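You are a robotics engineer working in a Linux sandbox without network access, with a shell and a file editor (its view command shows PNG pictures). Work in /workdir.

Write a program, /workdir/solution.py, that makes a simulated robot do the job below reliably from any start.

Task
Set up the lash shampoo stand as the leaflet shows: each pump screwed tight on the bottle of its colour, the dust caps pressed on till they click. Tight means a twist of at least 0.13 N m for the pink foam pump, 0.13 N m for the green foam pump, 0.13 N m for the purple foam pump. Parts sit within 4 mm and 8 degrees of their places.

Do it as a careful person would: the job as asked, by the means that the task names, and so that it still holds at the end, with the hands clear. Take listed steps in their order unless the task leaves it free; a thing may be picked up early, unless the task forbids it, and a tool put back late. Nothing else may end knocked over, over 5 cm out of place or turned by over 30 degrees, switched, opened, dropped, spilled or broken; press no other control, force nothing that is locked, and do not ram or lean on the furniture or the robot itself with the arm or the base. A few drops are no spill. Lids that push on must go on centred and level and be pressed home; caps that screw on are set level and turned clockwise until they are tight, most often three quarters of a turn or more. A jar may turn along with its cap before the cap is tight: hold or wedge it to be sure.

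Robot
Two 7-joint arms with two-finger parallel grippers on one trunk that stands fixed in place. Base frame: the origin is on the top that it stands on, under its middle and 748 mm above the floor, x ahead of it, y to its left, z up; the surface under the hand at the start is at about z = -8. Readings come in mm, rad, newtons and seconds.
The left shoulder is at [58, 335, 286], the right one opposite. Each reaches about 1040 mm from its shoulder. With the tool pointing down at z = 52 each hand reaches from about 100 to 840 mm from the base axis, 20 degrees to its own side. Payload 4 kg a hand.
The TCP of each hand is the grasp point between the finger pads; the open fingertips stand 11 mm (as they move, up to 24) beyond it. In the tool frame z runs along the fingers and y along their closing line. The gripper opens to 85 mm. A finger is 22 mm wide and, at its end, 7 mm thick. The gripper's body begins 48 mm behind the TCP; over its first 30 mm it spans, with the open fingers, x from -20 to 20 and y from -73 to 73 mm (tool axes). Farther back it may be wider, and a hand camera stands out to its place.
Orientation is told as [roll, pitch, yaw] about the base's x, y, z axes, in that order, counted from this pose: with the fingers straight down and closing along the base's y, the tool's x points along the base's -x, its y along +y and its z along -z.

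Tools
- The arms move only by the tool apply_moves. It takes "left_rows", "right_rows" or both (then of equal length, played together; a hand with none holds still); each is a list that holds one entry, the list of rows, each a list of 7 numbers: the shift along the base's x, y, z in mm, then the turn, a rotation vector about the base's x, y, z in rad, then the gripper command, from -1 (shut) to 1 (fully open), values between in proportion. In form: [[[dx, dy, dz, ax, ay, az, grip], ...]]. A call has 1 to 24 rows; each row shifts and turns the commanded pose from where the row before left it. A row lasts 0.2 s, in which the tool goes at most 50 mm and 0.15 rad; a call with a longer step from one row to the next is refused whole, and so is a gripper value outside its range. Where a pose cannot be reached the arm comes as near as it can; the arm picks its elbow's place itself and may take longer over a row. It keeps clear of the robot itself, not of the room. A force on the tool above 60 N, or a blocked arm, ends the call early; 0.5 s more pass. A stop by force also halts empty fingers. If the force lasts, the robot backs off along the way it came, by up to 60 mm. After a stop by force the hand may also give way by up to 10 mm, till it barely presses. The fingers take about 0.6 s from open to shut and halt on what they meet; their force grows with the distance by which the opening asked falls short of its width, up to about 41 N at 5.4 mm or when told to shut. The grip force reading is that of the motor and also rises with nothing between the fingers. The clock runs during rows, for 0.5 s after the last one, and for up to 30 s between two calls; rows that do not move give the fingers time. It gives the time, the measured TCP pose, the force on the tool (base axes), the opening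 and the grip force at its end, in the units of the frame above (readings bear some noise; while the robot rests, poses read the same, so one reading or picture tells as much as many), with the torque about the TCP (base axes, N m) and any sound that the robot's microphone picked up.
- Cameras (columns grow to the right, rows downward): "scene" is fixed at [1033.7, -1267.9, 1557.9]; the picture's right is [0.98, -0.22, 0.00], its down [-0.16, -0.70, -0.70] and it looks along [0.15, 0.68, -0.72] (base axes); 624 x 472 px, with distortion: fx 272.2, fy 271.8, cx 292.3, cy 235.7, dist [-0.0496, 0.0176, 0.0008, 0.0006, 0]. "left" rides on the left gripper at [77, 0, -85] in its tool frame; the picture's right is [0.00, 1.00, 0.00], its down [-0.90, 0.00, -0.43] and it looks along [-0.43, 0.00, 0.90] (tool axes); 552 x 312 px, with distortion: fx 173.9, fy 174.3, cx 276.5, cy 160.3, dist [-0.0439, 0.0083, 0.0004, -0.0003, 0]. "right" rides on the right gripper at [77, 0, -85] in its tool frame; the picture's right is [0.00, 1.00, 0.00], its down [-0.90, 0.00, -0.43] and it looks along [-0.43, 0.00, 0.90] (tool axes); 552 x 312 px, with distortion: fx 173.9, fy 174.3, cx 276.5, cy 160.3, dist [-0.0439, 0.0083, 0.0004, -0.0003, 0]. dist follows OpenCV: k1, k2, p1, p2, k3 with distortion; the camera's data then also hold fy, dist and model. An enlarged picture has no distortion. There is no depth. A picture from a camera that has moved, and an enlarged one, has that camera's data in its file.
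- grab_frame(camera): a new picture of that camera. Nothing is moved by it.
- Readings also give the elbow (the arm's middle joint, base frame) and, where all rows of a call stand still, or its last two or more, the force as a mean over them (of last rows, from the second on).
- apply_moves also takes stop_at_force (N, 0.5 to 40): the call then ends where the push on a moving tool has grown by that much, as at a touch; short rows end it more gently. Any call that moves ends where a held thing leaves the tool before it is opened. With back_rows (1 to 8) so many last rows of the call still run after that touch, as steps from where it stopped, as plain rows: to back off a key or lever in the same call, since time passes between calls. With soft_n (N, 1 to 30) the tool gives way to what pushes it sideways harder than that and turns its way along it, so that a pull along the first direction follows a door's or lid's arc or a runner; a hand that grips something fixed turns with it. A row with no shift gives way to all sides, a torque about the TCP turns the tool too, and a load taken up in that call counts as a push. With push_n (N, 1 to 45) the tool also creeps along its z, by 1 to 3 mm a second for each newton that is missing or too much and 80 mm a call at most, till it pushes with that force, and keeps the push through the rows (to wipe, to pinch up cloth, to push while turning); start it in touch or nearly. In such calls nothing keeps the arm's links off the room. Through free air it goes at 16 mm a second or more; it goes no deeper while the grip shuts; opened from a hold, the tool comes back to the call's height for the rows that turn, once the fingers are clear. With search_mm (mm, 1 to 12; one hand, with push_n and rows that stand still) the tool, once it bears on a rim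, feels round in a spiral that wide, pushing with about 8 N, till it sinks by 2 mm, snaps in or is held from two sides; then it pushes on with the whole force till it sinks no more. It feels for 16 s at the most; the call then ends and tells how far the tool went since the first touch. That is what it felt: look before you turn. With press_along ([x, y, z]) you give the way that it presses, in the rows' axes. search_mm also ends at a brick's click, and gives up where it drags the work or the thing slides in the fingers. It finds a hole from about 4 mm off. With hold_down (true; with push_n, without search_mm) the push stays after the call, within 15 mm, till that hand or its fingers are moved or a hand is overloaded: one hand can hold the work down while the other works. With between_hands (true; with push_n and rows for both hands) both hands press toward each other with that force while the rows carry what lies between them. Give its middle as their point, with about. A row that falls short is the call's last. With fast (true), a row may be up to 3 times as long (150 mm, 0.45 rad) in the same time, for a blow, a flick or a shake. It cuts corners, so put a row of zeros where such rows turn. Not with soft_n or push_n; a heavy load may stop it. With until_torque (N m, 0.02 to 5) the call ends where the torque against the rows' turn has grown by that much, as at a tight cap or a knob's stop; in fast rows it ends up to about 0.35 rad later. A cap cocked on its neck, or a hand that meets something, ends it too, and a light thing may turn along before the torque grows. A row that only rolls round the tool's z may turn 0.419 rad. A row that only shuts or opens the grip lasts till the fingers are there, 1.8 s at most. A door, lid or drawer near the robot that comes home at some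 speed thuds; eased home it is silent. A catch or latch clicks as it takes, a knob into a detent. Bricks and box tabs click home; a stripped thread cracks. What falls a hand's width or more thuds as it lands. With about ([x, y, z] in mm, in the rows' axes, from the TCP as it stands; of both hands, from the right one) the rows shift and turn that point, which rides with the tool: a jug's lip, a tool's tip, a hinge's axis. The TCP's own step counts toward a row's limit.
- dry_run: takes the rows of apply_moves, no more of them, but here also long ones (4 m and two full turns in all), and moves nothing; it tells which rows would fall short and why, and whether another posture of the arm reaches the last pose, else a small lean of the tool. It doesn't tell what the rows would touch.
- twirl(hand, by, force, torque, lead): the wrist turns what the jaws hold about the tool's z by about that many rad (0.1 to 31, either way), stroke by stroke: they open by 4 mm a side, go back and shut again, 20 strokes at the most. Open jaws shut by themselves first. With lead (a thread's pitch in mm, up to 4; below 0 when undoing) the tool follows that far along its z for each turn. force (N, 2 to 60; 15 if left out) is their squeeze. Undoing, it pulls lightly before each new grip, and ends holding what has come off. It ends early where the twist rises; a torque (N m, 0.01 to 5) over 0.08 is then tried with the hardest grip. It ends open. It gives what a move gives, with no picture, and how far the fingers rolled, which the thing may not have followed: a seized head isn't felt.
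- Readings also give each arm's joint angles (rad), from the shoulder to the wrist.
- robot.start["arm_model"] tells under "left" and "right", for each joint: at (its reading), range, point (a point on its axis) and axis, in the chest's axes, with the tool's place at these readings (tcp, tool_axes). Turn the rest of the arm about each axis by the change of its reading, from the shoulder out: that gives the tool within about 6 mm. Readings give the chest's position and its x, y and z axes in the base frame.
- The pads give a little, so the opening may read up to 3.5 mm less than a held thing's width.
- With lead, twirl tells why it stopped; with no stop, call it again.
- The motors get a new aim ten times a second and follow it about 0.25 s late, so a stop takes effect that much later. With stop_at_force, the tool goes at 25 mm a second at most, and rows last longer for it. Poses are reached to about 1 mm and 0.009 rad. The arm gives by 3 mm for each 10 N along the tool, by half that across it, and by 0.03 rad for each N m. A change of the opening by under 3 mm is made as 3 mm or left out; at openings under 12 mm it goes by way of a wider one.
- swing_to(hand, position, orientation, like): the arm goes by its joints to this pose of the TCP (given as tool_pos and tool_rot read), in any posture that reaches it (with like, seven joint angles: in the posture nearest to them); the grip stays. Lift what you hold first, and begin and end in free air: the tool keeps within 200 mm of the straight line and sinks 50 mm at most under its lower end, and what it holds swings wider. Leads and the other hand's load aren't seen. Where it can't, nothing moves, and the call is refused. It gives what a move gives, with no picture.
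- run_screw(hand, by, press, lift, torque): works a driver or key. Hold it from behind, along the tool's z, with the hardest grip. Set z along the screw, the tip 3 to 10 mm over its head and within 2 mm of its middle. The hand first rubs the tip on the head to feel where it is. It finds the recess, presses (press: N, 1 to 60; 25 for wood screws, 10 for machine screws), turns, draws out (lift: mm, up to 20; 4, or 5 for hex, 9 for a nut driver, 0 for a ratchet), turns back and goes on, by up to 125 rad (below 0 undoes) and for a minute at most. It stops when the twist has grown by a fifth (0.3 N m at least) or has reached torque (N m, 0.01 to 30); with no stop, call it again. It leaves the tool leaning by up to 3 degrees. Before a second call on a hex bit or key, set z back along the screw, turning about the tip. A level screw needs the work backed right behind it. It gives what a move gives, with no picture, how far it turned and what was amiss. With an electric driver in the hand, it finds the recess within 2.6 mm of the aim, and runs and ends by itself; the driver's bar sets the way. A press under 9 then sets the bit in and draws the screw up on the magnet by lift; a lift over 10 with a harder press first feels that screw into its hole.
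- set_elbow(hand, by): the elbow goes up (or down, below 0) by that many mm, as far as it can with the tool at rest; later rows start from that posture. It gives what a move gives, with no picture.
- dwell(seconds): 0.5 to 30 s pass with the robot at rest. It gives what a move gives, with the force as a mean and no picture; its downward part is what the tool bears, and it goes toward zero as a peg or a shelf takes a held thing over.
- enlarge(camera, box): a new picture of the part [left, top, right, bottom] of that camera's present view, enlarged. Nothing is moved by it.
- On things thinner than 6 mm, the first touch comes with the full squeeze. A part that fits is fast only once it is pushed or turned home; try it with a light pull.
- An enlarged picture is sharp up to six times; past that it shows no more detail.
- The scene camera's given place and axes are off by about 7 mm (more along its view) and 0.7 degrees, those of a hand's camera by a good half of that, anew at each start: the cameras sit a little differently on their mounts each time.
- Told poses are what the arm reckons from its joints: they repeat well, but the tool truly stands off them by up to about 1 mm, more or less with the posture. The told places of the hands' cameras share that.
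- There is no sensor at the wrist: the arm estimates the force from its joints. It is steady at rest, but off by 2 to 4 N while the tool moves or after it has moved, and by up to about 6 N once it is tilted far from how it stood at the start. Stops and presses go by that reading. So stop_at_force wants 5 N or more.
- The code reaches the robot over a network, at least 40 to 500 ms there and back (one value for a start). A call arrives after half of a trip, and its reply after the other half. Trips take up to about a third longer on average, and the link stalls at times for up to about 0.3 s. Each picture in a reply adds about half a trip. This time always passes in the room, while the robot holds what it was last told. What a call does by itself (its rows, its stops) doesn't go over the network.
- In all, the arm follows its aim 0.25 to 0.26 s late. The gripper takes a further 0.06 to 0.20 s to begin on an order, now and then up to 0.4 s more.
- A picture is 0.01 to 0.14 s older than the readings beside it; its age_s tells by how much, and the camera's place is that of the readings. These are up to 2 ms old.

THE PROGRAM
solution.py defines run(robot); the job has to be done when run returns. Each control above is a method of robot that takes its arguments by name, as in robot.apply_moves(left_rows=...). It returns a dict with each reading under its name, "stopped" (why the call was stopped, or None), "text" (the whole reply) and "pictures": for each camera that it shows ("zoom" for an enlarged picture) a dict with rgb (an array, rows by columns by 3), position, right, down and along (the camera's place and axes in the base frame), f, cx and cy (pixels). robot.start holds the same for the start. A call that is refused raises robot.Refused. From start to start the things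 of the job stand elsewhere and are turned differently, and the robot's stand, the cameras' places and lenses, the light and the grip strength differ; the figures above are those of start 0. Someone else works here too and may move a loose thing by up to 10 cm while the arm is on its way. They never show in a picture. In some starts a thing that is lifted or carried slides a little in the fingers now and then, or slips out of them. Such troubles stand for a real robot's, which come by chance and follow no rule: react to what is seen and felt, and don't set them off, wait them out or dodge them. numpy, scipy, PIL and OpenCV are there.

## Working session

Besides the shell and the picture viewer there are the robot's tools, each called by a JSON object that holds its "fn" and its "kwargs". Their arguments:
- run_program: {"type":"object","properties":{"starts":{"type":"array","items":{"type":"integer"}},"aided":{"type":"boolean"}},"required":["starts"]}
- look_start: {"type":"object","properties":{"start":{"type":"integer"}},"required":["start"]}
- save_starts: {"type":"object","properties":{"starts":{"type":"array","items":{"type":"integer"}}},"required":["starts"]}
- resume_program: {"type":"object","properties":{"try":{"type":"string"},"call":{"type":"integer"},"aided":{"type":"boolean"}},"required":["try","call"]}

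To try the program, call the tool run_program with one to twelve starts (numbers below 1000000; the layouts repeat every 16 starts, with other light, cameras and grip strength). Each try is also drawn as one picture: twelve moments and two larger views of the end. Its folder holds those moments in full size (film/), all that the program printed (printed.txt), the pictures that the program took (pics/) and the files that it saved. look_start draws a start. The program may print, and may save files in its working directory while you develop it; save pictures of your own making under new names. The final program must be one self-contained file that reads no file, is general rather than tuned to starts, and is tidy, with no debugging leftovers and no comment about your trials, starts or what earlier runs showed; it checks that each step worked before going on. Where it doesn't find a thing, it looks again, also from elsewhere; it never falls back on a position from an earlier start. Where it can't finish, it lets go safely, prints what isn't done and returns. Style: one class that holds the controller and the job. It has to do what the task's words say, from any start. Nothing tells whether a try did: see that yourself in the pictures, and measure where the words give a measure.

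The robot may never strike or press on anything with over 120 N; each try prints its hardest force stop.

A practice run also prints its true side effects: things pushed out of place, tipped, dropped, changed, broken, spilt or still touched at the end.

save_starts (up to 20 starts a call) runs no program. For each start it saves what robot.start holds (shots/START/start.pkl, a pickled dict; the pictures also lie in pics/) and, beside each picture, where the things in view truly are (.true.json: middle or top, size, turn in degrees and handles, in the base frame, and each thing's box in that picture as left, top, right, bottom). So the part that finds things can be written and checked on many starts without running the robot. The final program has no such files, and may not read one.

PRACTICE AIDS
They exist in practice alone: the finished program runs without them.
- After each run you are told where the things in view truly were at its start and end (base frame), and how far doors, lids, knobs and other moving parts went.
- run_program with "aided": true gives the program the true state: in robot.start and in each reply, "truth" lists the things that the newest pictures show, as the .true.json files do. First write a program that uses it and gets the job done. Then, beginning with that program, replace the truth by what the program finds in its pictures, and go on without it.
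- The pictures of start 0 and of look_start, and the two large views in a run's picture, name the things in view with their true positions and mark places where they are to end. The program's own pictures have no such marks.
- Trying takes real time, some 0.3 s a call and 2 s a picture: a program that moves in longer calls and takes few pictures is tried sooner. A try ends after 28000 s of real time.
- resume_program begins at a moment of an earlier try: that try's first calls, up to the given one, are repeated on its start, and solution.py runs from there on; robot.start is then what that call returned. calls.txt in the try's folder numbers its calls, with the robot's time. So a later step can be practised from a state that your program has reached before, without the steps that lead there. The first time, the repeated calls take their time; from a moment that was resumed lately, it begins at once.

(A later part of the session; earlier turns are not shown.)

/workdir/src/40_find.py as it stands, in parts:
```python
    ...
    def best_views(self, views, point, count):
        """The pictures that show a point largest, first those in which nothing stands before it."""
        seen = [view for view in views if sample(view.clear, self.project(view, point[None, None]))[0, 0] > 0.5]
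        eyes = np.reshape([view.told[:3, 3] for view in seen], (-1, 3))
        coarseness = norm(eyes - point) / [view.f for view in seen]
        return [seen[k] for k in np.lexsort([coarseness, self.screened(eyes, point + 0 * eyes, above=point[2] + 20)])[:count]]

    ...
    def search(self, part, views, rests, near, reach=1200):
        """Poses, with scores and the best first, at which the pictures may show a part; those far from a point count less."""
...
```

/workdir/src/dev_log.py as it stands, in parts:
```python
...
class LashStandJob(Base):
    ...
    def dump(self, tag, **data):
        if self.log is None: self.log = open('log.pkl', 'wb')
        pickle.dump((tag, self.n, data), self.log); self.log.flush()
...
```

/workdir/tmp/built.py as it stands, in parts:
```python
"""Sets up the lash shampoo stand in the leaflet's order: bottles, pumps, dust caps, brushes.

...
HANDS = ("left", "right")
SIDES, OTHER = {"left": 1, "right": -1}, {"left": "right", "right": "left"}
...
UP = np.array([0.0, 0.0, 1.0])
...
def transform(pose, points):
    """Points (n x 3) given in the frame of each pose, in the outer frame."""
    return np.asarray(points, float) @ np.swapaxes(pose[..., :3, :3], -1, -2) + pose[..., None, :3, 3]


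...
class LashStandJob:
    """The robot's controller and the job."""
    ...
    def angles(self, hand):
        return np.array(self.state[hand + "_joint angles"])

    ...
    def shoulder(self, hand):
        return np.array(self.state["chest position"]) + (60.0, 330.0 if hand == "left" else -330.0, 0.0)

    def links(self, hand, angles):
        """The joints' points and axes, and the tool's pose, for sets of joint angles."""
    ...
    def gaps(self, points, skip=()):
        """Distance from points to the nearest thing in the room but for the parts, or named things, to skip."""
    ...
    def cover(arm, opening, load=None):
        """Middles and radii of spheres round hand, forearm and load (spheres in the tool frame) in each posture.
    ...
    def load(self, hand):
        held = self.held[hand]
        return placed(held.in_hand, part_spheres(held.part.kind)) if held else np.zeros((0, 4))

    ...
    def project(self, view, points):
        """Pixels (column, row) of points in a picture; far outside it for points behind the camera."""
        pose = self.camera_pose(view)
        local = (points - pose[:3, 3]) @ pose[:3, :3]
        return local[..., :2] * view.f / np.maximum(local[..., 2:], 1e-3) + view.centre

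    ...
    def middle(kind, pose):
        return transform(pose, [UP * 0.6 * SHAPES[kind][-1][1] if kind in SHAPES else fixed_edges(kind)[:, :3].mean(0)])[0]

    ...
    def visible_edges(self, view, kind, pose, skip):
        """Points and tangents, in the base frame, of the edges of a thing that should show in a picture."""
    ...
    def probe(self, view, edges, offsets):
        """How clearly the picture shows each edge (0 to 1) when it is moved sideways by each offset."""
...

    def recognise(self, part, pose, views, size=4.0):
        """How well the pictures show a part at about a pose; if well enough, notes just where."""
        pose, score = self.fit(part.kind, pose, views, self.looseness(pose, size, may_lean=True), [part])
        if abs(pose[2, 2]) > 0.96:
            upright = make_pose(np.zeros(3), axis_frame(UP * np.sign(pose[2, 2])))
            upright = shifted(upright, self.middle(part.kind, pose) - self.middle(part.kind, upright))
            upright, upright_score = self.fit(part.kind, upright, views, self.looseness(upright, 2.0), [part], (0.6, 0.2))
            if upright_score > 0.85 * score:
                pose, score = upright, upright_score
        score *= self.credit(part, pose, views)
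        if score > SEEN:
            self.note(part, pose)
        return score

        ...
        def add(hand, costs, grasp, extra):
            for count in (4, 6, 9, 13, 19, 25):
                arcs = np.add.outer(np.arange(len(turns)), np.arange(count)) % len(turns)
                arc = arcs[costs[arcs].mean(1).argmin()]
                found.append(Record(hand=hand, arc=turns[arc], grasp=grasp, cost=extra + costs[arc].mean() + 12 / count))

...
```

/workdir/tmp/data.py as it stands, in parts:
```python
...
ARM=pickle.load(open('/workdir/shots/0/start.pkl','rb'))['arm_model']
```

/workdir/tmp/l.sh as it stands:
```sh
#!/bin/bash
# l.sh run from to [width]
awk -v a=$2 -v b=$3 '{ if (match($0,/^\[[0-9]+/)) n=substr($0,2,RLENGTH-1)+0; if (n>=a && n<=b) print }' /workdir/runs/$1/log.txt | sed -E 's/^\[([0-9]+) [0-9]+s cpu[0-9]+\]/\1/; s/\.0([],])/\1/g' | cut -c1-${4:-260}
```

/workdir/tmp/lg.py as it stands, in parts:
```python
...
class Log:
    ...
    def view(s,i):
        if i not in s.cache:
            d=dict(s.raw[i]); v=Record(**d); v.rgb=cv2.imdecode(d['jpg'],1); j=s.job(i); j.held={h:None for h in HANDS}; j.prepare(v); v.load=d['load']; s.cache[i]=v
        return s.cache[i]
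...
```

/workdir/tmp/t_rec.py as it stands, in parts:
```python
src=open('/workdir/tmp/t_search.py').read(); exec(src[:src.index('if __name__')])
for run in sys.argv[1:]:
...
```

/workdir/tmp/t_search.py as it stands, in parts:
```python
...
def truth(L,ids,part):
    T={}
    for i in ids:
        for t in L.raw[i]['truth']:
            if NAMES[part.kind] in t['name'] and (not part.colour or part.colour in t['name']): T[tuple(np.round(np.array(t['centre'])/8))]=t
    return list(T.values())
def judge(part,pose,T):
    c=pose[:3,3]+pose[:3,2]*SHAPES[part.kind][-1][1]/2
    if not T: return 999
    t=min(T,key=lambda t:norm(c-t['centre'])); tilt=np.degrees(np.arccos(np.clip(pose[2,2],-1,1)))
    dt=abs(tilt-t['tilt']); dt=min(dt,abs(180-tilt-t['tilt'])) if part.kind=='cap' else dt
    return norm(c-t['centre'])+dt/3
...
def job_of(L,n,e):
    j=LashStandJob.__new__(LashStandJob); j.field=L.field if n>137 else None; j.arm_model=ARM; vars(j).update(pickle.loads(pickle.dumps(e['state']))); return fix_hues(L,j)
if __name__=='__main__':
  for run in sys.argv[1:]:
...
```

View /workdir/runs/035_start82/film.png

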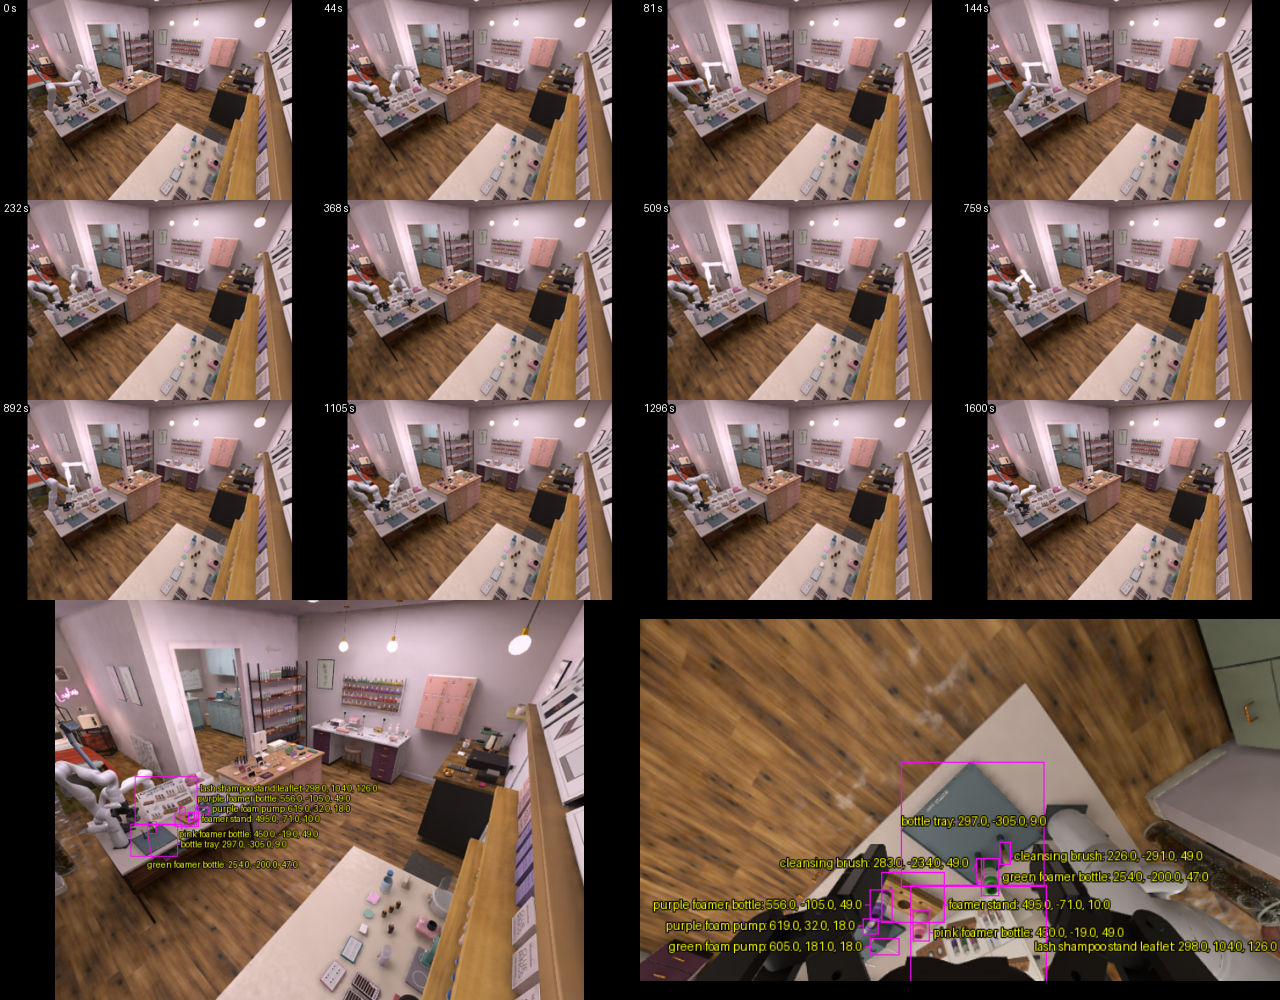

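```bash
cd /workdir && cat > tmp/t1.py <<'E'
exec(open('/workdir/tmp/lg.py').read())
def feats(j,hand,q):
    arm=j.links(hand,np.array(q)); P,R=j.cover(arm,50.); o=OTHER[hand]; oa=j.links(o,j.angles(o))
    P=np.vstack([P,np.linspace(arm.elbow,j.shoulder(hand),6)[1:4]]); R=np.r_[R,60,60,60]
    def seg(a,b,sl=slice(None)): return (cdist(P[sl],np.linspace(a,b,30)).min(1)-R[sl]).min()
    s=j.shoulder(o); m=j.shoulder(hand)
    return [seg(s*(1,1,0),s),seg(s,oa.elbow),seg(m*(1,1,0),m,slice(0,-3)),seg(np.zeros(3),UP*286),seg(s*(1,1,0),m*(1,1,0))]
ok=[]
for run in ['035_start82','035_start84','035_start90','035_start92','035_start94','035_start81','030_start51']:
    L=Log(run); seen=set()
    for tag,n,e in L.ev:
        if 'state' not in e: continue
        j=LashStandJob.__new__(LashStandJob); j.field=None; j.arm_model=ARM; vars(j).update(e['state'])
        ok+= [feats(j,h,j.angles(h)) for h in HANDS]
        if tag=='refused' and 'like' in e['a']:
            a=e['a']; k=tuple(np.round(np.array(a['position'])/90))
            if k in seen: continue
            seen.add(k); q0=j.angles(a['hand'])
            print(run,n,a['hand'],np.round(a['position']),np.round(feats(j,a['hand'],a['like'])),np.round(np.min([feats(j,a['hand'],q) for q in np.linspace(q0,a['like'],8)],0)), np.round(a['like'],1))
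print(np.sort(ok,0)[:40:4].round())
E
python3 tmp/t1.py; python3 - <<'E'
import cv2,numpy as np
ims=[cv2.imread(f'/workdir/shots/{i}/pics/000_scene.png') for i in (0,1,2,3,4,5)]
ims=[i for i in ims if i is not None]
cv2.imwrite('/workdir/tmp/m.png',np.vstack([np.hstack(ims[:3]),np.hstack(ims[3:6])]))
E
```

```text
035_start82 326 left [149. -91. 361.] [234. 230. 276.  54. 318.] [234. 230. 166.  54. 318.] [ 1.5  0.5 -0.9  2.2 -1.6 -1.9 -0.1]
035_start82 331 left [  56. -280.  390.] [ 88.  34. 351. 184. 348.] [ 56.  32. 351. 137. 297.] [ 1.7  0.8 -0.6  0.8  1.2  1.8  1.2]
035_start82 332 left [  62. -236.  232.] [ 23.   7. 351. 183. 208.] [ 23.   7. 351. 139. 208.] [ 1.1  0.8 -0.8  1.2  0.4  1.3 -0.1]
035_start82 335 left [  77. -248.  177.] [ 48. 100. 273.   9. 152.] [ 48.  72. 265.   9. 139.] [ 1.1  0.7 -0.8  2.2 -0.8 -0.9  0.3]
035_start82 345 left [ 143. -288.   91.] [ 49.  59. 351. 173. 101.] [ 36.  59. 351. 173.  65.] [ 1.2  0.9 -0.6  1.5  0.9  0.8 -2. ]
035_start82 346 left [ 128. -287.   86.] [ 21.  53. 351. 135.  89.] [ 21.  53. 351. 135.  31.] [ 1.3  0.9 -0.6  1.5  1.2  0.9  0.8]
035_start82 365 left [ 360. -240.  240.] [254. 253. 351. 221. 334.] [ 63.  53. 351. 221. 228.] [ 0.9  0.9 -0.5  0.6  0.4  1.6 -2. ]
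035_start82 366 left [ 359. -200.  241.] [272. 272. 351. 241. 348.] [ 64.  58. 351. 221. 228.] [ 0.8  0.8 -0.6  0.9  0.4  1.5 -0.9]
035_start82 391 left [-54.  -7. 252.] [307. 308. 234.  23. 240.] [307. 308. 123.  23. 240.] [ 0.4 -0.6 -1.9  2.2 -2.4 -0.7  0.4]
035_start82 401 left [  95. -275.  477.] [150.  73. 266.  35. 291.] [103.  73. 266.  35. 189.] [ 1.2  0.6 -0.4  2.2  0.  -1.6  0.5]
035_start82 450 left [-12. 162. 360.] [469. 469. 108. 147. 319.] [223. 223. 108.  12. 281.] [ 1.  -1.1 -1.7  2.3 -2.6 -1.1  0.9]
035_start82 570 left [117. -44. 360.] [267. 266. 274.  41. 327.] [267. 266. 108.  41. 319.] [ 1.6  0.5 -1.   2.2 -1.8 -1.9 -0.1]
035_start82 616 left [ 162. -239.  360.] [122.  92. 351. 216. 351.] [ 32.  32. 351. 203. 112.] [ 1.2  0.8 -0.6  0.7  0.4  1.8  1.6]
035_start82 633 left [139. 308. 387.] [619. 619. 103. 326. 272.] [536. 536. 100. 221. 272.] [ 3.  -1.6 -1.3  2.2 -2.7 -1.9  1.4]
035_start82 635 left [ 47. -80. 168.] [210. 219. 282. -10. 133.] [210. 219. 184. -16. 133.] [ 1.6  0.6 -0.8  2.1 -1.8 -1.3 -0.4]
035_start82 736 left [ 180. -200.  360.] [101.  88. 351. 148. 295.] [ 53.  55. 351. -10.   3.] [ 1.8  0.9 -0.2  1.4 -1.7 -1.9  0.9]
035_start82 740 left [ 122. -207.  385.] [107.  72. 351. 159. 324.] [ 30.  35. 351. -32.  20.] [ 1.9  0.9 -0.2  1.2 -1.7 -2.   0.9]
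035_start82 741 left [ 122. -209.  415.] [132.  78. 351. 169. 341.] [ 26.  29. 351. -32.  20.] [ 1.9  0.8 -0.2  1.2 -1.7 -2.   1. ]
035_start84 294 left [550. 265. 229.] [607. 607. 267. 325. 391.] [607. 607. 267. 325. 380.] [-0.1  0.2 -0.4  2.2  1.8  0.3 -1.6]
035_start84 805 right [  43. -132.  124.] [314. 314. 164.  12.  92.] [304. 304. 122.   2.  92.] [ 1.4  0.6 -0.7  2.1  0.5  1.2  1.3]
035_start84 806 right [  48. -151.  136.] [333. 332. 136.  27. 104.] [317. 317. 122.  18.  98.] [ 1.4  0.6 -0.8  2.2  0.5  1.2  0.6]
035_start84 807 right [  26. -140.  124.] [357. 356. 131.  43. 107.] [329. 328. 122.  28. 104.] [ 1.4  0.6 -0.9  2.2  0.5  1.1  2.1]
035_start90 823 left [694.  94.  98.] [584. 584. 351. 305. 335.] [584. 584. 351. 305. 332.] [ 0.3  1.1 -0.5  0.9  0.7  1.2  1.6]
035_start90 924 left [558.  -4. 202.] [557. 561. 351. 354. 360.] [557. 561. 351. 345. 332.] [-0.2  0.8 -0.6  1.6 -0.8  0.8 -1.2]
035_start92 620 left [496. -36. 247.] [434. 434. 351. 266. 330.] [434. 434. 351. 266. 321.] [ 0.6  1.1 -1.   0.6  0.9  2.   0.8]
035_start92 677 left [455. -10. 360.] [369. 367. 266. 173. 386.] [369. 367. 266. 173. 340.] [ 0.5  0.4 -0.9  2.2 -1.2 -1.3  0.3]
035_start92 2299 left [ 198. -159.  105.] [ 23.   4. 351. 154. 141.] [ 23.   4. 351. 154. 141.] [ 1.3  1.  -0.5  1.1  0.8  1.6 -1.6]
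035_start94 1024 left [ 387. -195.  258.] [260. 258. 351. 254. 358.] [172. 171. 327.  99. 263.] [ 0.8  0.7 -0.6  1.1  0.6  1.3  2.2]
035_start94 1026 left [ 350. -210.   87.] [191. 205. 351. 211. 250.] [137. 137. 327.  99. 249.] [ 1.   1.  -0.5  1.   0.6  1.3  0.9]
035_start94 1027 left [ 266. -120.   87.] [187. 201. 351. 169. 170.] [187. 188. 327.  99. 170.] [ 0.9  0.8 -0.6  1.7  0.8  0.9  1.2]
035_start81 551 left [ 159. -189.  196.] [124. 131. 266. -19. 185.] [100. 127. 266. -19. 150.] [ 1.4  0.7 -0.6  2.2 -1.2 -1.3 -0.2]
[[ 43.  30. 108. -32.   3.]
 [ 43.  39. 110. -32.   3.]
 [ 44.  50. 111. -32.  20.]
 [ 50.  55. 122. -32.  20.]
 [ 51.  58. 123. -32.  20.]
 [ 52.  59. 130. -32.  20.]
 [ 53.  59. 137. -32.  20.]
 [ 53.  60. 143. -32.  20.]
 [ 53.  61. 144. -32.  20.]
 [ 54.  61. 146. -32.  20.]]
```

View /workdir/tmp/m.png

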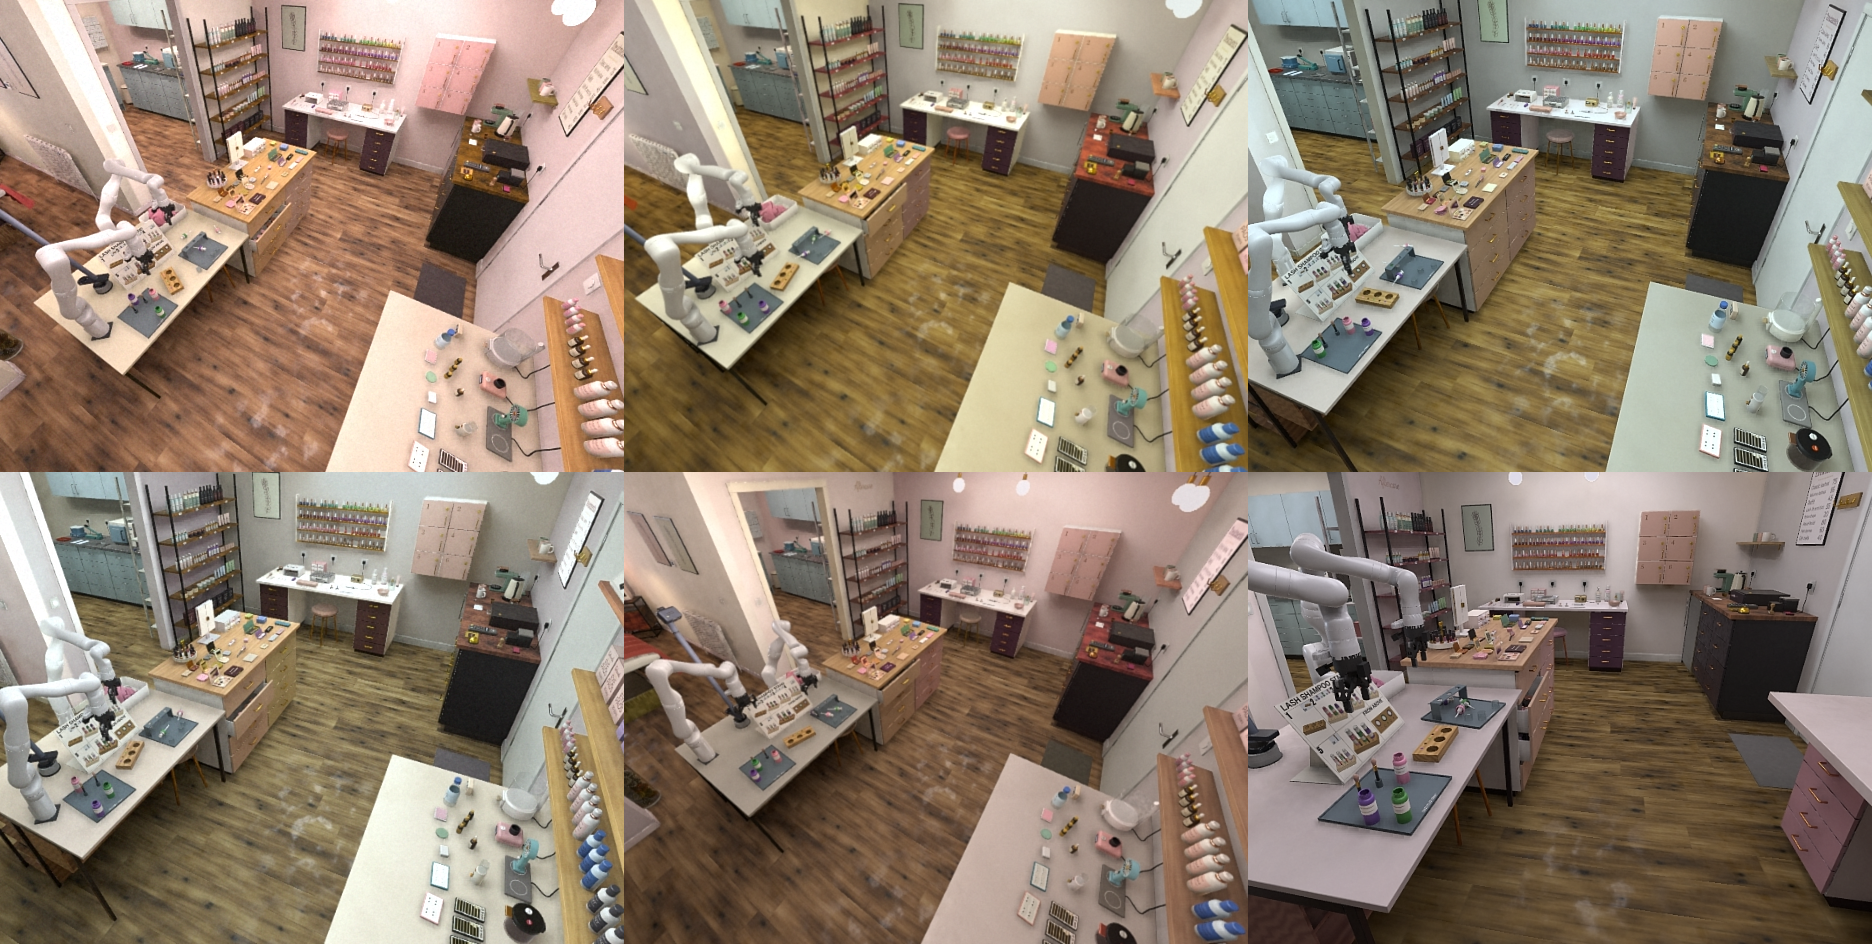

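```bash
cd /workdir && python3 - <<'E'
import cv2,numpy as np,pickle
out=[]
for i in (0,1,4,3,6,7,8,9):
    try: s=pickle.load(open(f'/workdir/shots/{i}/start.pkl','rb'))['pictures']['scene']
    except Exception as e: continue
    R=np.array([s['right'],s['down'],s['along']]); K=np.array([[s['f'],0,s['cx']],[0,s['fy'],s['cy']],[0,0,1]])
    pr=lambda P:cv2.projectPoints((np.array(P,float)-s['position'])@R.T,np.zeros(3),np.zeros(3),K,np.array(s['dist'],float))[0][:,0]
    Z=4; im=cv2.resize(np.array(s['rgb'])[...,::-1],None,fx=Z,fy=Z,interpolation=cv2.INTER_CUBIC)
    a=np.linspace(0,6.28,30)
    for x,y,z,r in ((0,0,0,75),(60,-330,0,60),(60,330,0,60)):
        cv2.polylines(im,[np.int32(pr(np.c_[x+r*np.cos(a),y+r*np.sin(a),z+0*a])*Z)],True,(0,255,255))
    for x,c in ((0,(0,0,255)),(-100,(0,255,0))): cv2.polylines(im,[np.int32(pr([(x,0,z) for z in range(0,900,100)])*Z)],False,c)
    c=np.int32(pr([(0,0,300)])[0]*Z); im=cv2.copyMakeBorder(im,400,400,400,400,0)
    out.append(im[c[1]+400-300:c[1]+400+400,c[0]+400-200:c[0]+400+300])
cv2.imwrite('/workdir/tmp/m.png',np.hstack(out[:3]))
E
```

```text
(no output)
```

View /workdir/tmp/m.png

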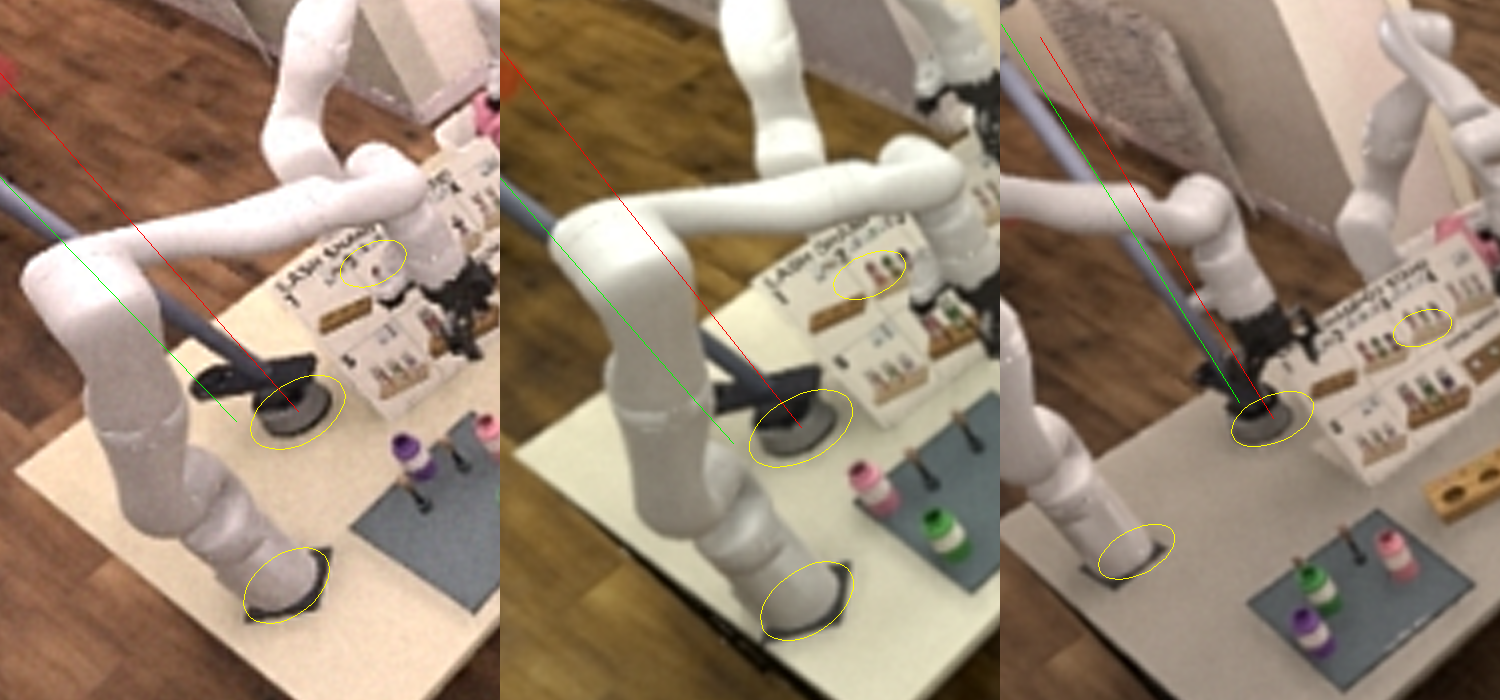

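```bash
cd /workdir && cat > tmp/t1.py <<'E'
exec(open('/workdir/tmp/lg.py').read())
out=[]
for run in sorted(glob.glob('/workdir/runs/03[045]*')):
    run=os.path.basename(run); L=Log(run); got=[]
    for i,d in L.raw.items():
        for t in d['truth']:
            if 'dust cap' in t['name'] and t['tilt']>30 and t['centre'][2]<40:
                loc=(np.array(t['centre'])-d['told'][:3,3])@d['told'][:3,:3]; px=loc[:2]/loc[2]*d['f']+d['centre']; sc=d['f']/loc[2]
                if 25*sc<px[0]<552-25*sc and 25*sc<px[1]<312-25*sc: got.append((sc,i,px,t))
    if got: print(run,len(got),sorted({(tuple(np.round(np.array(g[3]['centre'])/20)*20),round(g[3]['tilt'],-1)) for g in got}))
    got.sort(key=lambda g:-g[0])
    for sc,i,px,t in got[:12:2]:
        im=cv2.imdecode(L.raw[i]['jpg'],1)[...,::-1]; r=int(45*sc); c=cv2.getRectSubPix(np.ascontiguousarray(im),(2*r,2*r),tuple(px)); c=cv2.resize(c,(200,200),interpolation=cv2.INTER_CUBIC)
        cv2.putText(c,f'{run[-2:]} {i} {sc:.1f} t{t["tilt"]:.0f}',(2,12),0,.4,(0,0,255)); out.append(c)
out+= [out[0]*0]*(-len(out)%8)
cv2.imwrite('/workdir/tmp/m.png',np.vstack([np.hstack(out[k:k+8]) for k in range(0,len(out),8)]))
E
python3 tmp/t1.py | sed 's/np.float64//g'
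```

```text
035_start84 6 [(((740.0), (380.0), (20.0)), 90)]
035_start88 13 [(((660.0), (340.0), (20.0)), 90)]
035_start90 7 [(((700.0), (-100.0), (20.0)), 90)]
035_start92 32 [(((400.0), (-200.0), (20.0)), 90), (((700.0), (-40.0), (20.0)), 90), (((820.0), (120.0), (20.0)), 100), (((840.0), (140.0), (20.0)), 100)]
035_start94 17 [(((280.0), (-120.0), (20.0)), 100), (((620.0), (40.0), (0.0)), 90)]
```

View /workdir/tmp/m.png

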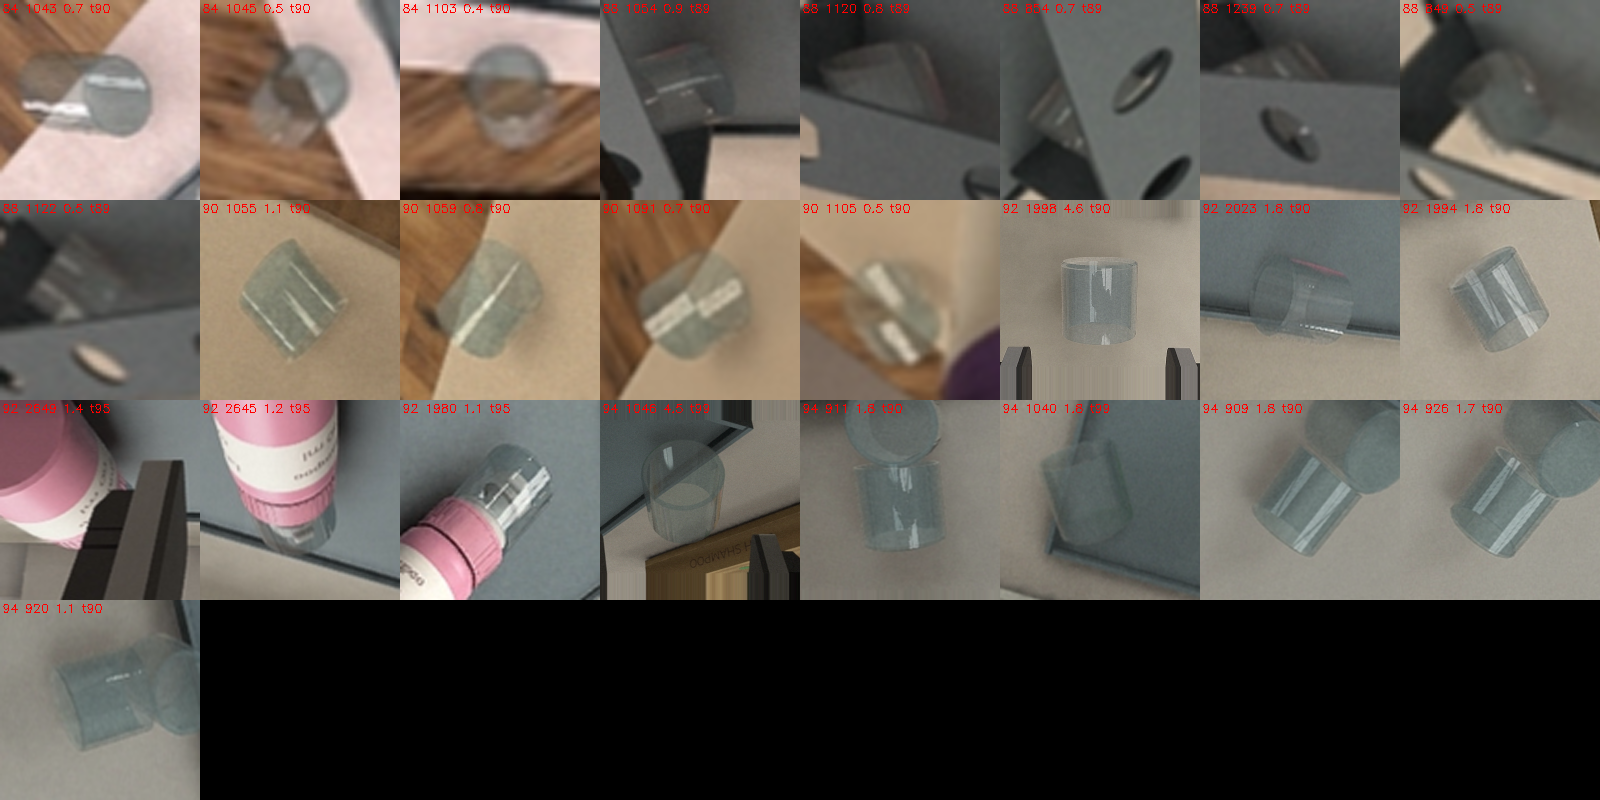

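```bash
cd /workdir && cat > tmp/t_cand.py <<'E'
src=open('/workdir/tmp/t_search.py').read(); exec(src[:src.index('if __name__')])
distinct=lambda o,p,c,s=60,d=distinct: d(o,p,14,s)
out=[]
def record(run,n,j,part,pose,s,views,T,tag):
    per=[]
    for v in views:
        e=j.visible_edges(v,part.kind,pose,[part])
        if len(e)<6: continue
        tb,_=j.probe(v,e,np.linspace(-4,4,81)); st=j.project(v,e[:,:3]+e[:,3:])-j.project(v,e[:,:3])
        per.append(dict(table=tb.astype(np.float16),ang=np.arctan2(st[:,1],st[:,0]),loc=transform(np.linalg.inv(pose),e[:,:3]),id=v.id))
    out.append(dict(run=run,n=n,kind=part.kind,pose=pose,s=s,err=judge(part,pose,T),per=per,tag=tag,other=float(j.gaps(j.middle(part.kind,pose),[part,'floor',*j.fixed]))))
for run in sys.argv[2:]:
    L=Log(run)
    for tag,n,e in L.ev:
        if tag not in('search','recognise'): continue
        j=job_of(L,n,e); part=j.parts[e['part']]
        if part.kind not in('cap','brush') or (tag=='search' and n<140 and part.kind=='brush'): continue
        views=[L.view(i) for i in e['views']]; T=truth(L,e['views'],part)
        if tag=='search':
            for p,s in j.search(part,views,e['rests'],e.get('near',part.seen_at),e.get('reach',1200)): record(run,n,j,part,p,s,j.best_views(views,j.middle(part.kind,p),6),T,f'search{len(views)}')
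        else:
            got=[]; cr=j.credit; j.credit=lambda part,pose,views: got.append(pose) or cr(part,pose,views)
            s=j.recognise(part,e['pose'],views,e['size']); record(run,n,j,part,got[0],s,views,T,'rec')
        if len(L.cache)>50: L.cache={}
    pickle.dump(out,open(sys.argv[1],'wb')); print(run,len(out),flush=True)
E
(python3 tmp/t_cand.py tmp/c1.pkl 035_start84 035_start88 035_start90 034_start71 034_start66 034_start72 > tmp/o1.txt 2>&1 &  python3 tmp/t_cand.py tmp/c2.pkl 035_start92 035_start94 035_start81 034_start68 034_start65 034_start79 > tmp/o2.txt 2>&1; wait); cat tmp/o1.txt tmp/o2.txt
```

```text
035_start84 72
035_start88 219
035_start90 270
034_start71 376
034_start66 405
034_start72 434
035_start92 225
035_start94 422
035_start81 566
034_start68 607
034_start65 648
034_start79 674
```

```bash
cd /workdir && tmp/l.sh 035_start86 1440 1700 300 | grep -E "search|recog|FORC|grasp|Setb|hold|set_down" | head -40; echo;  tmp/l.sh 035_start92 795 1340 300 | grep -E "search|recog|FORC|grasp|Setb|hold|set_down" | (head -14; echo ...; tail -14)
```

```text
1440  FORCED DROP green pump [449.1   5.9 197.9] [-0. -0.  1.]
Setback: the green pump slipped out of the fingers.
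1453  search green pump 4 [(0.05, [307, 124, 72], 1.0)] TRUE [([449, 5, 73], 0)]
1453  search green pump 4 [(0.1, [308, 122, 68], 1.0), (0.1, [301, 130, 93], 0.9), (0.09, [442, -26, 98], 0.9), (0.07, [439, -23, 96], -0.1)] TRUE [([449, 5, 73], 0)]
1457  recognise green pump 4.0 [1455, 1457] False 0.08 col 1.00 std 1.00 [298.6 124.8  68.4] moved [-9.   3.2  0.5] err [-150.4  119.8  -16.1] tilt 0/0 yaw 128.0
1457  search green pump 2 [(0.09, [308, 122, 70], 1.0)] TRUE [([449, 5, 73], 0)]
1457  recognise green pump 2.0 [1455, 1457] False 0.10 col 1.00 std 1.00 [308.  121.8  70.4] moved [-0.1 -0.1  0.1] err [-141.   116.8  -14.1] tilt 0/0 yaw 128.0
1467  recognise green pump 4.0 [1465, 1467] False 0.05 col 0.68 std 1.00 [292.7 128.9  91.4] moved [-8.4 -1.  -1.3] err [-159.1  126.6    7.6] tilt 20/0 yaw 128.0
1467  search green pump 2 [(0.06, [308, 121, 71], 1.0)] TRUE [([449, 5, 73], 0)]
1467  recognise green pump 2.0 [1465, 1467] False 0.09 col 1.00 std 1.00 [308.1 121.6  69.1] moved [-0.2  0.2 -1.6] err [-140.9  116.6  -15.4] tilt 0/0 yaw 128.0
1471  recognise green pump 4.0 [1469, 1471] False 0.07 col 1.00 std 1.00 [442.7 -26.6  96.7] moved [ 0.8 -0.6 -1.7] err [ -6.3 -31.6  12.2] tilt 0/0 yaw 128.0
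1471  search green pump 2 [] TRUE [([449, 5, 73], 0)]
1572  search green pump 32 [(0.03, [305, 112, 71], 1.0)] TRUE [([449, 5, 73], 0)]
1572  search green pump 32 [(0.07, [302, 105, 106], 0.3), (0.05, [443, -5, 93], 0.9), (0.05, [444, -9, 107], 0.2), (0.05, [321, 116, 62], 0.9)] TRUE [([449, 5, 73], 0)]
1576  recognise green pump 4.0 [1574, 1576] False 0.02 col 0.41 std 0.65 [304.1 101.6 108.8] moved [ 2.1 -3.3  2.3] err [-151.1  106.3   35.5] tilt 89/0 yaw 128.0
1576  search green pump 2 [(0.07, [318, 123, 73], 1.0)] TRUE [([449, 5, 73], 0)]
1576  recognise green pump 2.0 [1574, 1576] False 0.07 col 1.00 std 1.00 [318.9 123.1  73.8] moved [0.6 0.1 0.5] err [-130.1  118.1  -10.7] tilt 0/0 yaw 128.0
1580  recognise green pump 4.0 [1578, 1580] False 0.09 col 1.00 std 1.00 [444.  -2.  90.] moved [ 1.4  2.7 -3.1] err [ -6.7 -10.7   6.2] tilt 21/0 yaw 128.0
1580  search green pump 2 [] TRUE [([449, 5, 73], 0)]
1584  recognise green pump 4.0 [1582, 1584] False 0.04 col 0.98 std 1.00 [447.2  -9.2 106.3] moved [ 3.4 -0.6 -0.8] err [ 8.4 -9.  32.5] tilt 86/0 yaw 128.0
1584  search green pump 2 [] TRUE [([449, 5, 73], 0)]
1597  search green pump 4 [(0.08, [392, -135, 24], -0.0), (0.08, [391, -134, 27], -0.5), (0.06, [419, -77, 40], -1.0), (0.04, [479, 58, 68], 1.0)] TRUE [([449, 5, 73], 0)]
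1597  search green pump 4 [(0.16, [435, -34, 57], -0.4), (0.15, [435, -45, 45], 0.1), (0.13, [405, -118, 24], -0.7), (0.11, [414, -90, 34], -0.7)] TRUE [([449, 5, 73], 0)]
1601  recognise green pump 4.0 [1599, 1601] False 0.02 col 0.62 std 1.00 [437.1 -34.9  59.9] moved [ 1.8 -1.1  2.8] err [-16.7 -49.   -8. ] tilt 116/0 yaw 128.0
1601  search green pump 2 [] TRUE [([449, 5, 73], 0)]
1605  recognise green pump 4.0 [1603, 1605] False 0.02 col 0.30 std 0.89 [432.  -47.6  46.2] moved [-3.3 -2.1  1.4] err [-10.  -43.5 -27.9] tilt 85/0 yaw 128.0
1605  search green pump 2 [] TRUE [([449, 5, 73], 0)]
1609  recognise green pump 4.0 [1607, 1609] False 0.00 col 0.30 std 0.51 [ 401.4 -128.1   24.9] moved [ -3.4 -10.6   0.5] err [ -46.5 -126.9  -38.5] tilt 146/0 yaw 128.0
1609  search green pump 2 [(0.02, [417, -53, 79], 1.0)] TRUE [([449, 5, 73], 0)]
1609  recognise green pump 2.0 [1607, 1609] False 0.02 col 0.47 std 0.74 [415.8 -53.3  79. ] moved [-1.  -0.1  0.3] err [-33.2 -58.3  -5.5] tilt 0/0 yaw 128.0
Setback: the green pump is nowhere to be seen.
1619  search green pump 4 [(0.04, [326, 115, 74], 1.0)] TRUE [([449, 5, 73], 0)]
1619  search green pump 4 [(0.07, [469, 17, 95], 0.8), (0.07, [312, 117, 94], -0.0), (0.05, [443, 2, 104], -0.8), (0.05, [451, -16, 106], 0.4)] TRUE [([449, 5, 73], 0)]
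1623  recognise green pump 4.0 [1621, 1623] False 0.08 col 1.00 std 1.00 [467.8  13.   94. ] moved [-1.  -3.6 -0.9] err [24.1 11.1 11.2] tilt 32/0 yaw 128.0
1623  search green pump 2 [(0.11, [454, 8, 74], 1.0)] TRUE [([449, 5, 73], 0)]
1623  recognise green pump 2.0 [1621, 1623] False 0.12 col 1.00 std 1.00 [453.5   7.7  73.8] moved [ 0.  0. -0.] err [  4.5   2.7 -10.7] tilt 0/0 yaw 128.0
1627  recognise green pump 4.0 [1625, 1627] False 0.02 col 0.44 std 1.00 [314.9 109.4  95.9] moved [ 2.7 -7.5  1.6] err [-141.6  112.9   21. ] tilt 80/0 yaw 128.0
1627  search green pump 2 [(0.04, [305, 119, 73], 1.0)] TRUE [([449, 5, 73], 0)]
1627  recognise green pump 2.0 [1625, 1627] False 0.05 col 0.82 std 1.00 [305.5 119.3  72.1] moved [ 0.6  0.3 -0.9] err [-143.5  114.3  -12.4] tilt 0/0 yaw 128.0
1631  recognise green pump 4.0 [1629, 1631] False 0.07 col 1.00 std 1.00 [440.6  -1.5 106.4] moved [-2.8 -3.9  2.6] err [-9.7  1.9 41.2] tilt 133/0 yaw 128.0

795  FORCED DROP purple pump [491.1  28.3 196.9] [0. 0. 1.]
Setback: the purple pump slipped out of the fingers.
809  search purple pump 4 [(0.08, [371, 143, 75], 1.0), (0.05, [488, 254, 11], 0.1), (0.04, [498, 250, 23], -0.5)] TRUE [([491, 28, 77], 0)]
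809  search purple pump 4 [(0.07, [495, 3, 98], 0.8), (0.06, [360, 138, 105], 0.2), (0.06, [499, 245, 38], -0.8), (0.06, [364, 146, 95], 0.0)] TRUE [([491, 28, 77], 0)]
815  recognise purple pump 4.0 [811, 815] False 0.10 col 1.00 std 1.00 [369.7 147.   69.7] moved [-1.1  4.2 -5.1] err [-121.3  119.   -18.8] tilt 0/0 yaw -74.0
815  search purple pump 2 [(0.06, [365, 142, 74], 1.0)] TRUE [([491, 28, 77], 0)]
819  recognise purple pump 4.0 [817, 819] False 0.05 col 1.00 std 1.00 [494.5   7.2  96.9] moved [-0.6  4.1 -1.5] err [  4.4 -26.8  10.1] tilt 32/0 yaw -74.0
819  search purple pump 2 [] TRUE [([491, 28, 77], 0)]
823  recognise purple pump 4.0 [821, 823] False 0.07 col 1.00 std 1.00 [365.4 126.6 106.1] moved [  5.6 -11.5   1. ] err [-136.3   95.8   26.2] tilt 75/0 yaw -74.0
823  search purple pump 2 [(0.06, [382, 135, 78], 1.0)] TRUE [([491, 28, 77], 0)]
926  search purple pump 32 [(0.06, [368, 141, 78], 1.0)] TRUE [([491, 28, 77], 0)]
926  search purple pump 32 [(0.05, [481, 11, 109], -0.9), (0.04, [382, 154, 97], 0.9), (0.04, [482, 6, 97], -0.2), (0.04, [376, 156, 114], 0.2)] TRUE [([491, 28, 77], 0)]
934  recognise purple pump 4.0 [932, 934] False 0.04 col 0.72 std 1.00 [358.2 139.1  77.9] moved [-9.9 -2.  -0.4] err [-132.8  111.1  -10.6] tilt 0/0 yaw -74.0
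934  search purple pump 2 [(0.03, [377, 143, 77], 1.0)] TRUE [([491, 28, 77], 0)]
...
48 std 1.00 [502.9  -5.9  43.6] moved [-2.9 -6.5 -4.1] err [ 22.3 -38.9 -33.4] tilt 90/0 yaw -75.0
1255  search purple pump 2 [(0.13, [499, 24, 78], 1.0), (0.02, [526, 29, 44], -1.0)] TRUE [([491, 28, 77], 0)]
1255  recognise purple pump 2.0 [1253, 1255] False 0.14 col 1.00 std 1.00 [497.2  25.1  75.8] moved [-1.5  0.8 -2.4] err [  6.2  -2.9 -12.7] tilt 0/0 yaw -75.0
Setback: the purple pump is nowhere to be seen.
1265  search purple pump 4 [(0.04, [479, 70, 25], -0.4), (0.03, [473, 70, 16], 0.2), (0.02, [395, 141, 75], 1.0)] TRUE [([491, 28, 77], 0)]
1265  search purple pump 4 [(0.07, [509, 16, 95], 0.8), (0.06, [473, 52, 97], 0.7), (0.05, [485, 20, 95], -0.0), (0.05, [489, 50, 115], 0.2)] TRUE [([491, 28, 77], 0)]
1269  recognise purple pump 4.0 [1267, 1269] False 0.06 col 1.00 std 1.00 [501.2  22.9  90.6] moved [-7.6  6.4 -4.6] err [15.6 -7.9  3.9] tilt 32/0 yaw -75.0
1269  search purple pump 2 [] TRUE [([491, 28, 77], 0)]
1273  recognise purple pump 4.0 [1271, 1273] False 0.08 col 1.00 std 1.00 [473.2  50.8  94.9] moved [-0.3 -0.9 -2.2] err [-12.7  26.    8.1] tilt 31/0 yaw -75.0
1273  search purple pump 2 [(0.07, [484, 37, 80], 1.0)] TRUE [([491, 28, 77], 0)]
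1277  recognise purple pump 4.0 [1275, 1277] False 0.04 col 0.76 std 1.00 [488.8  21.3  97.4] moved [3.8 1.3 2.3] err [  5.1 -15.6  20.8] tilt 92/0 yaw -75.0
1277  search purple pump 2 [(0.07, [508, 21, 84], 1.0)] TRUE [([491, 28, 77], 0)]
1277  recognise purple pump 2.0 [1275, 1277] False 0.08 col 1.00 std 1.00 [508.   20.9  83.9] moved [-0.   0.1 -0.1] err [17.  -7.1 -4.6] tilt 0/0 yaw -75.0
```

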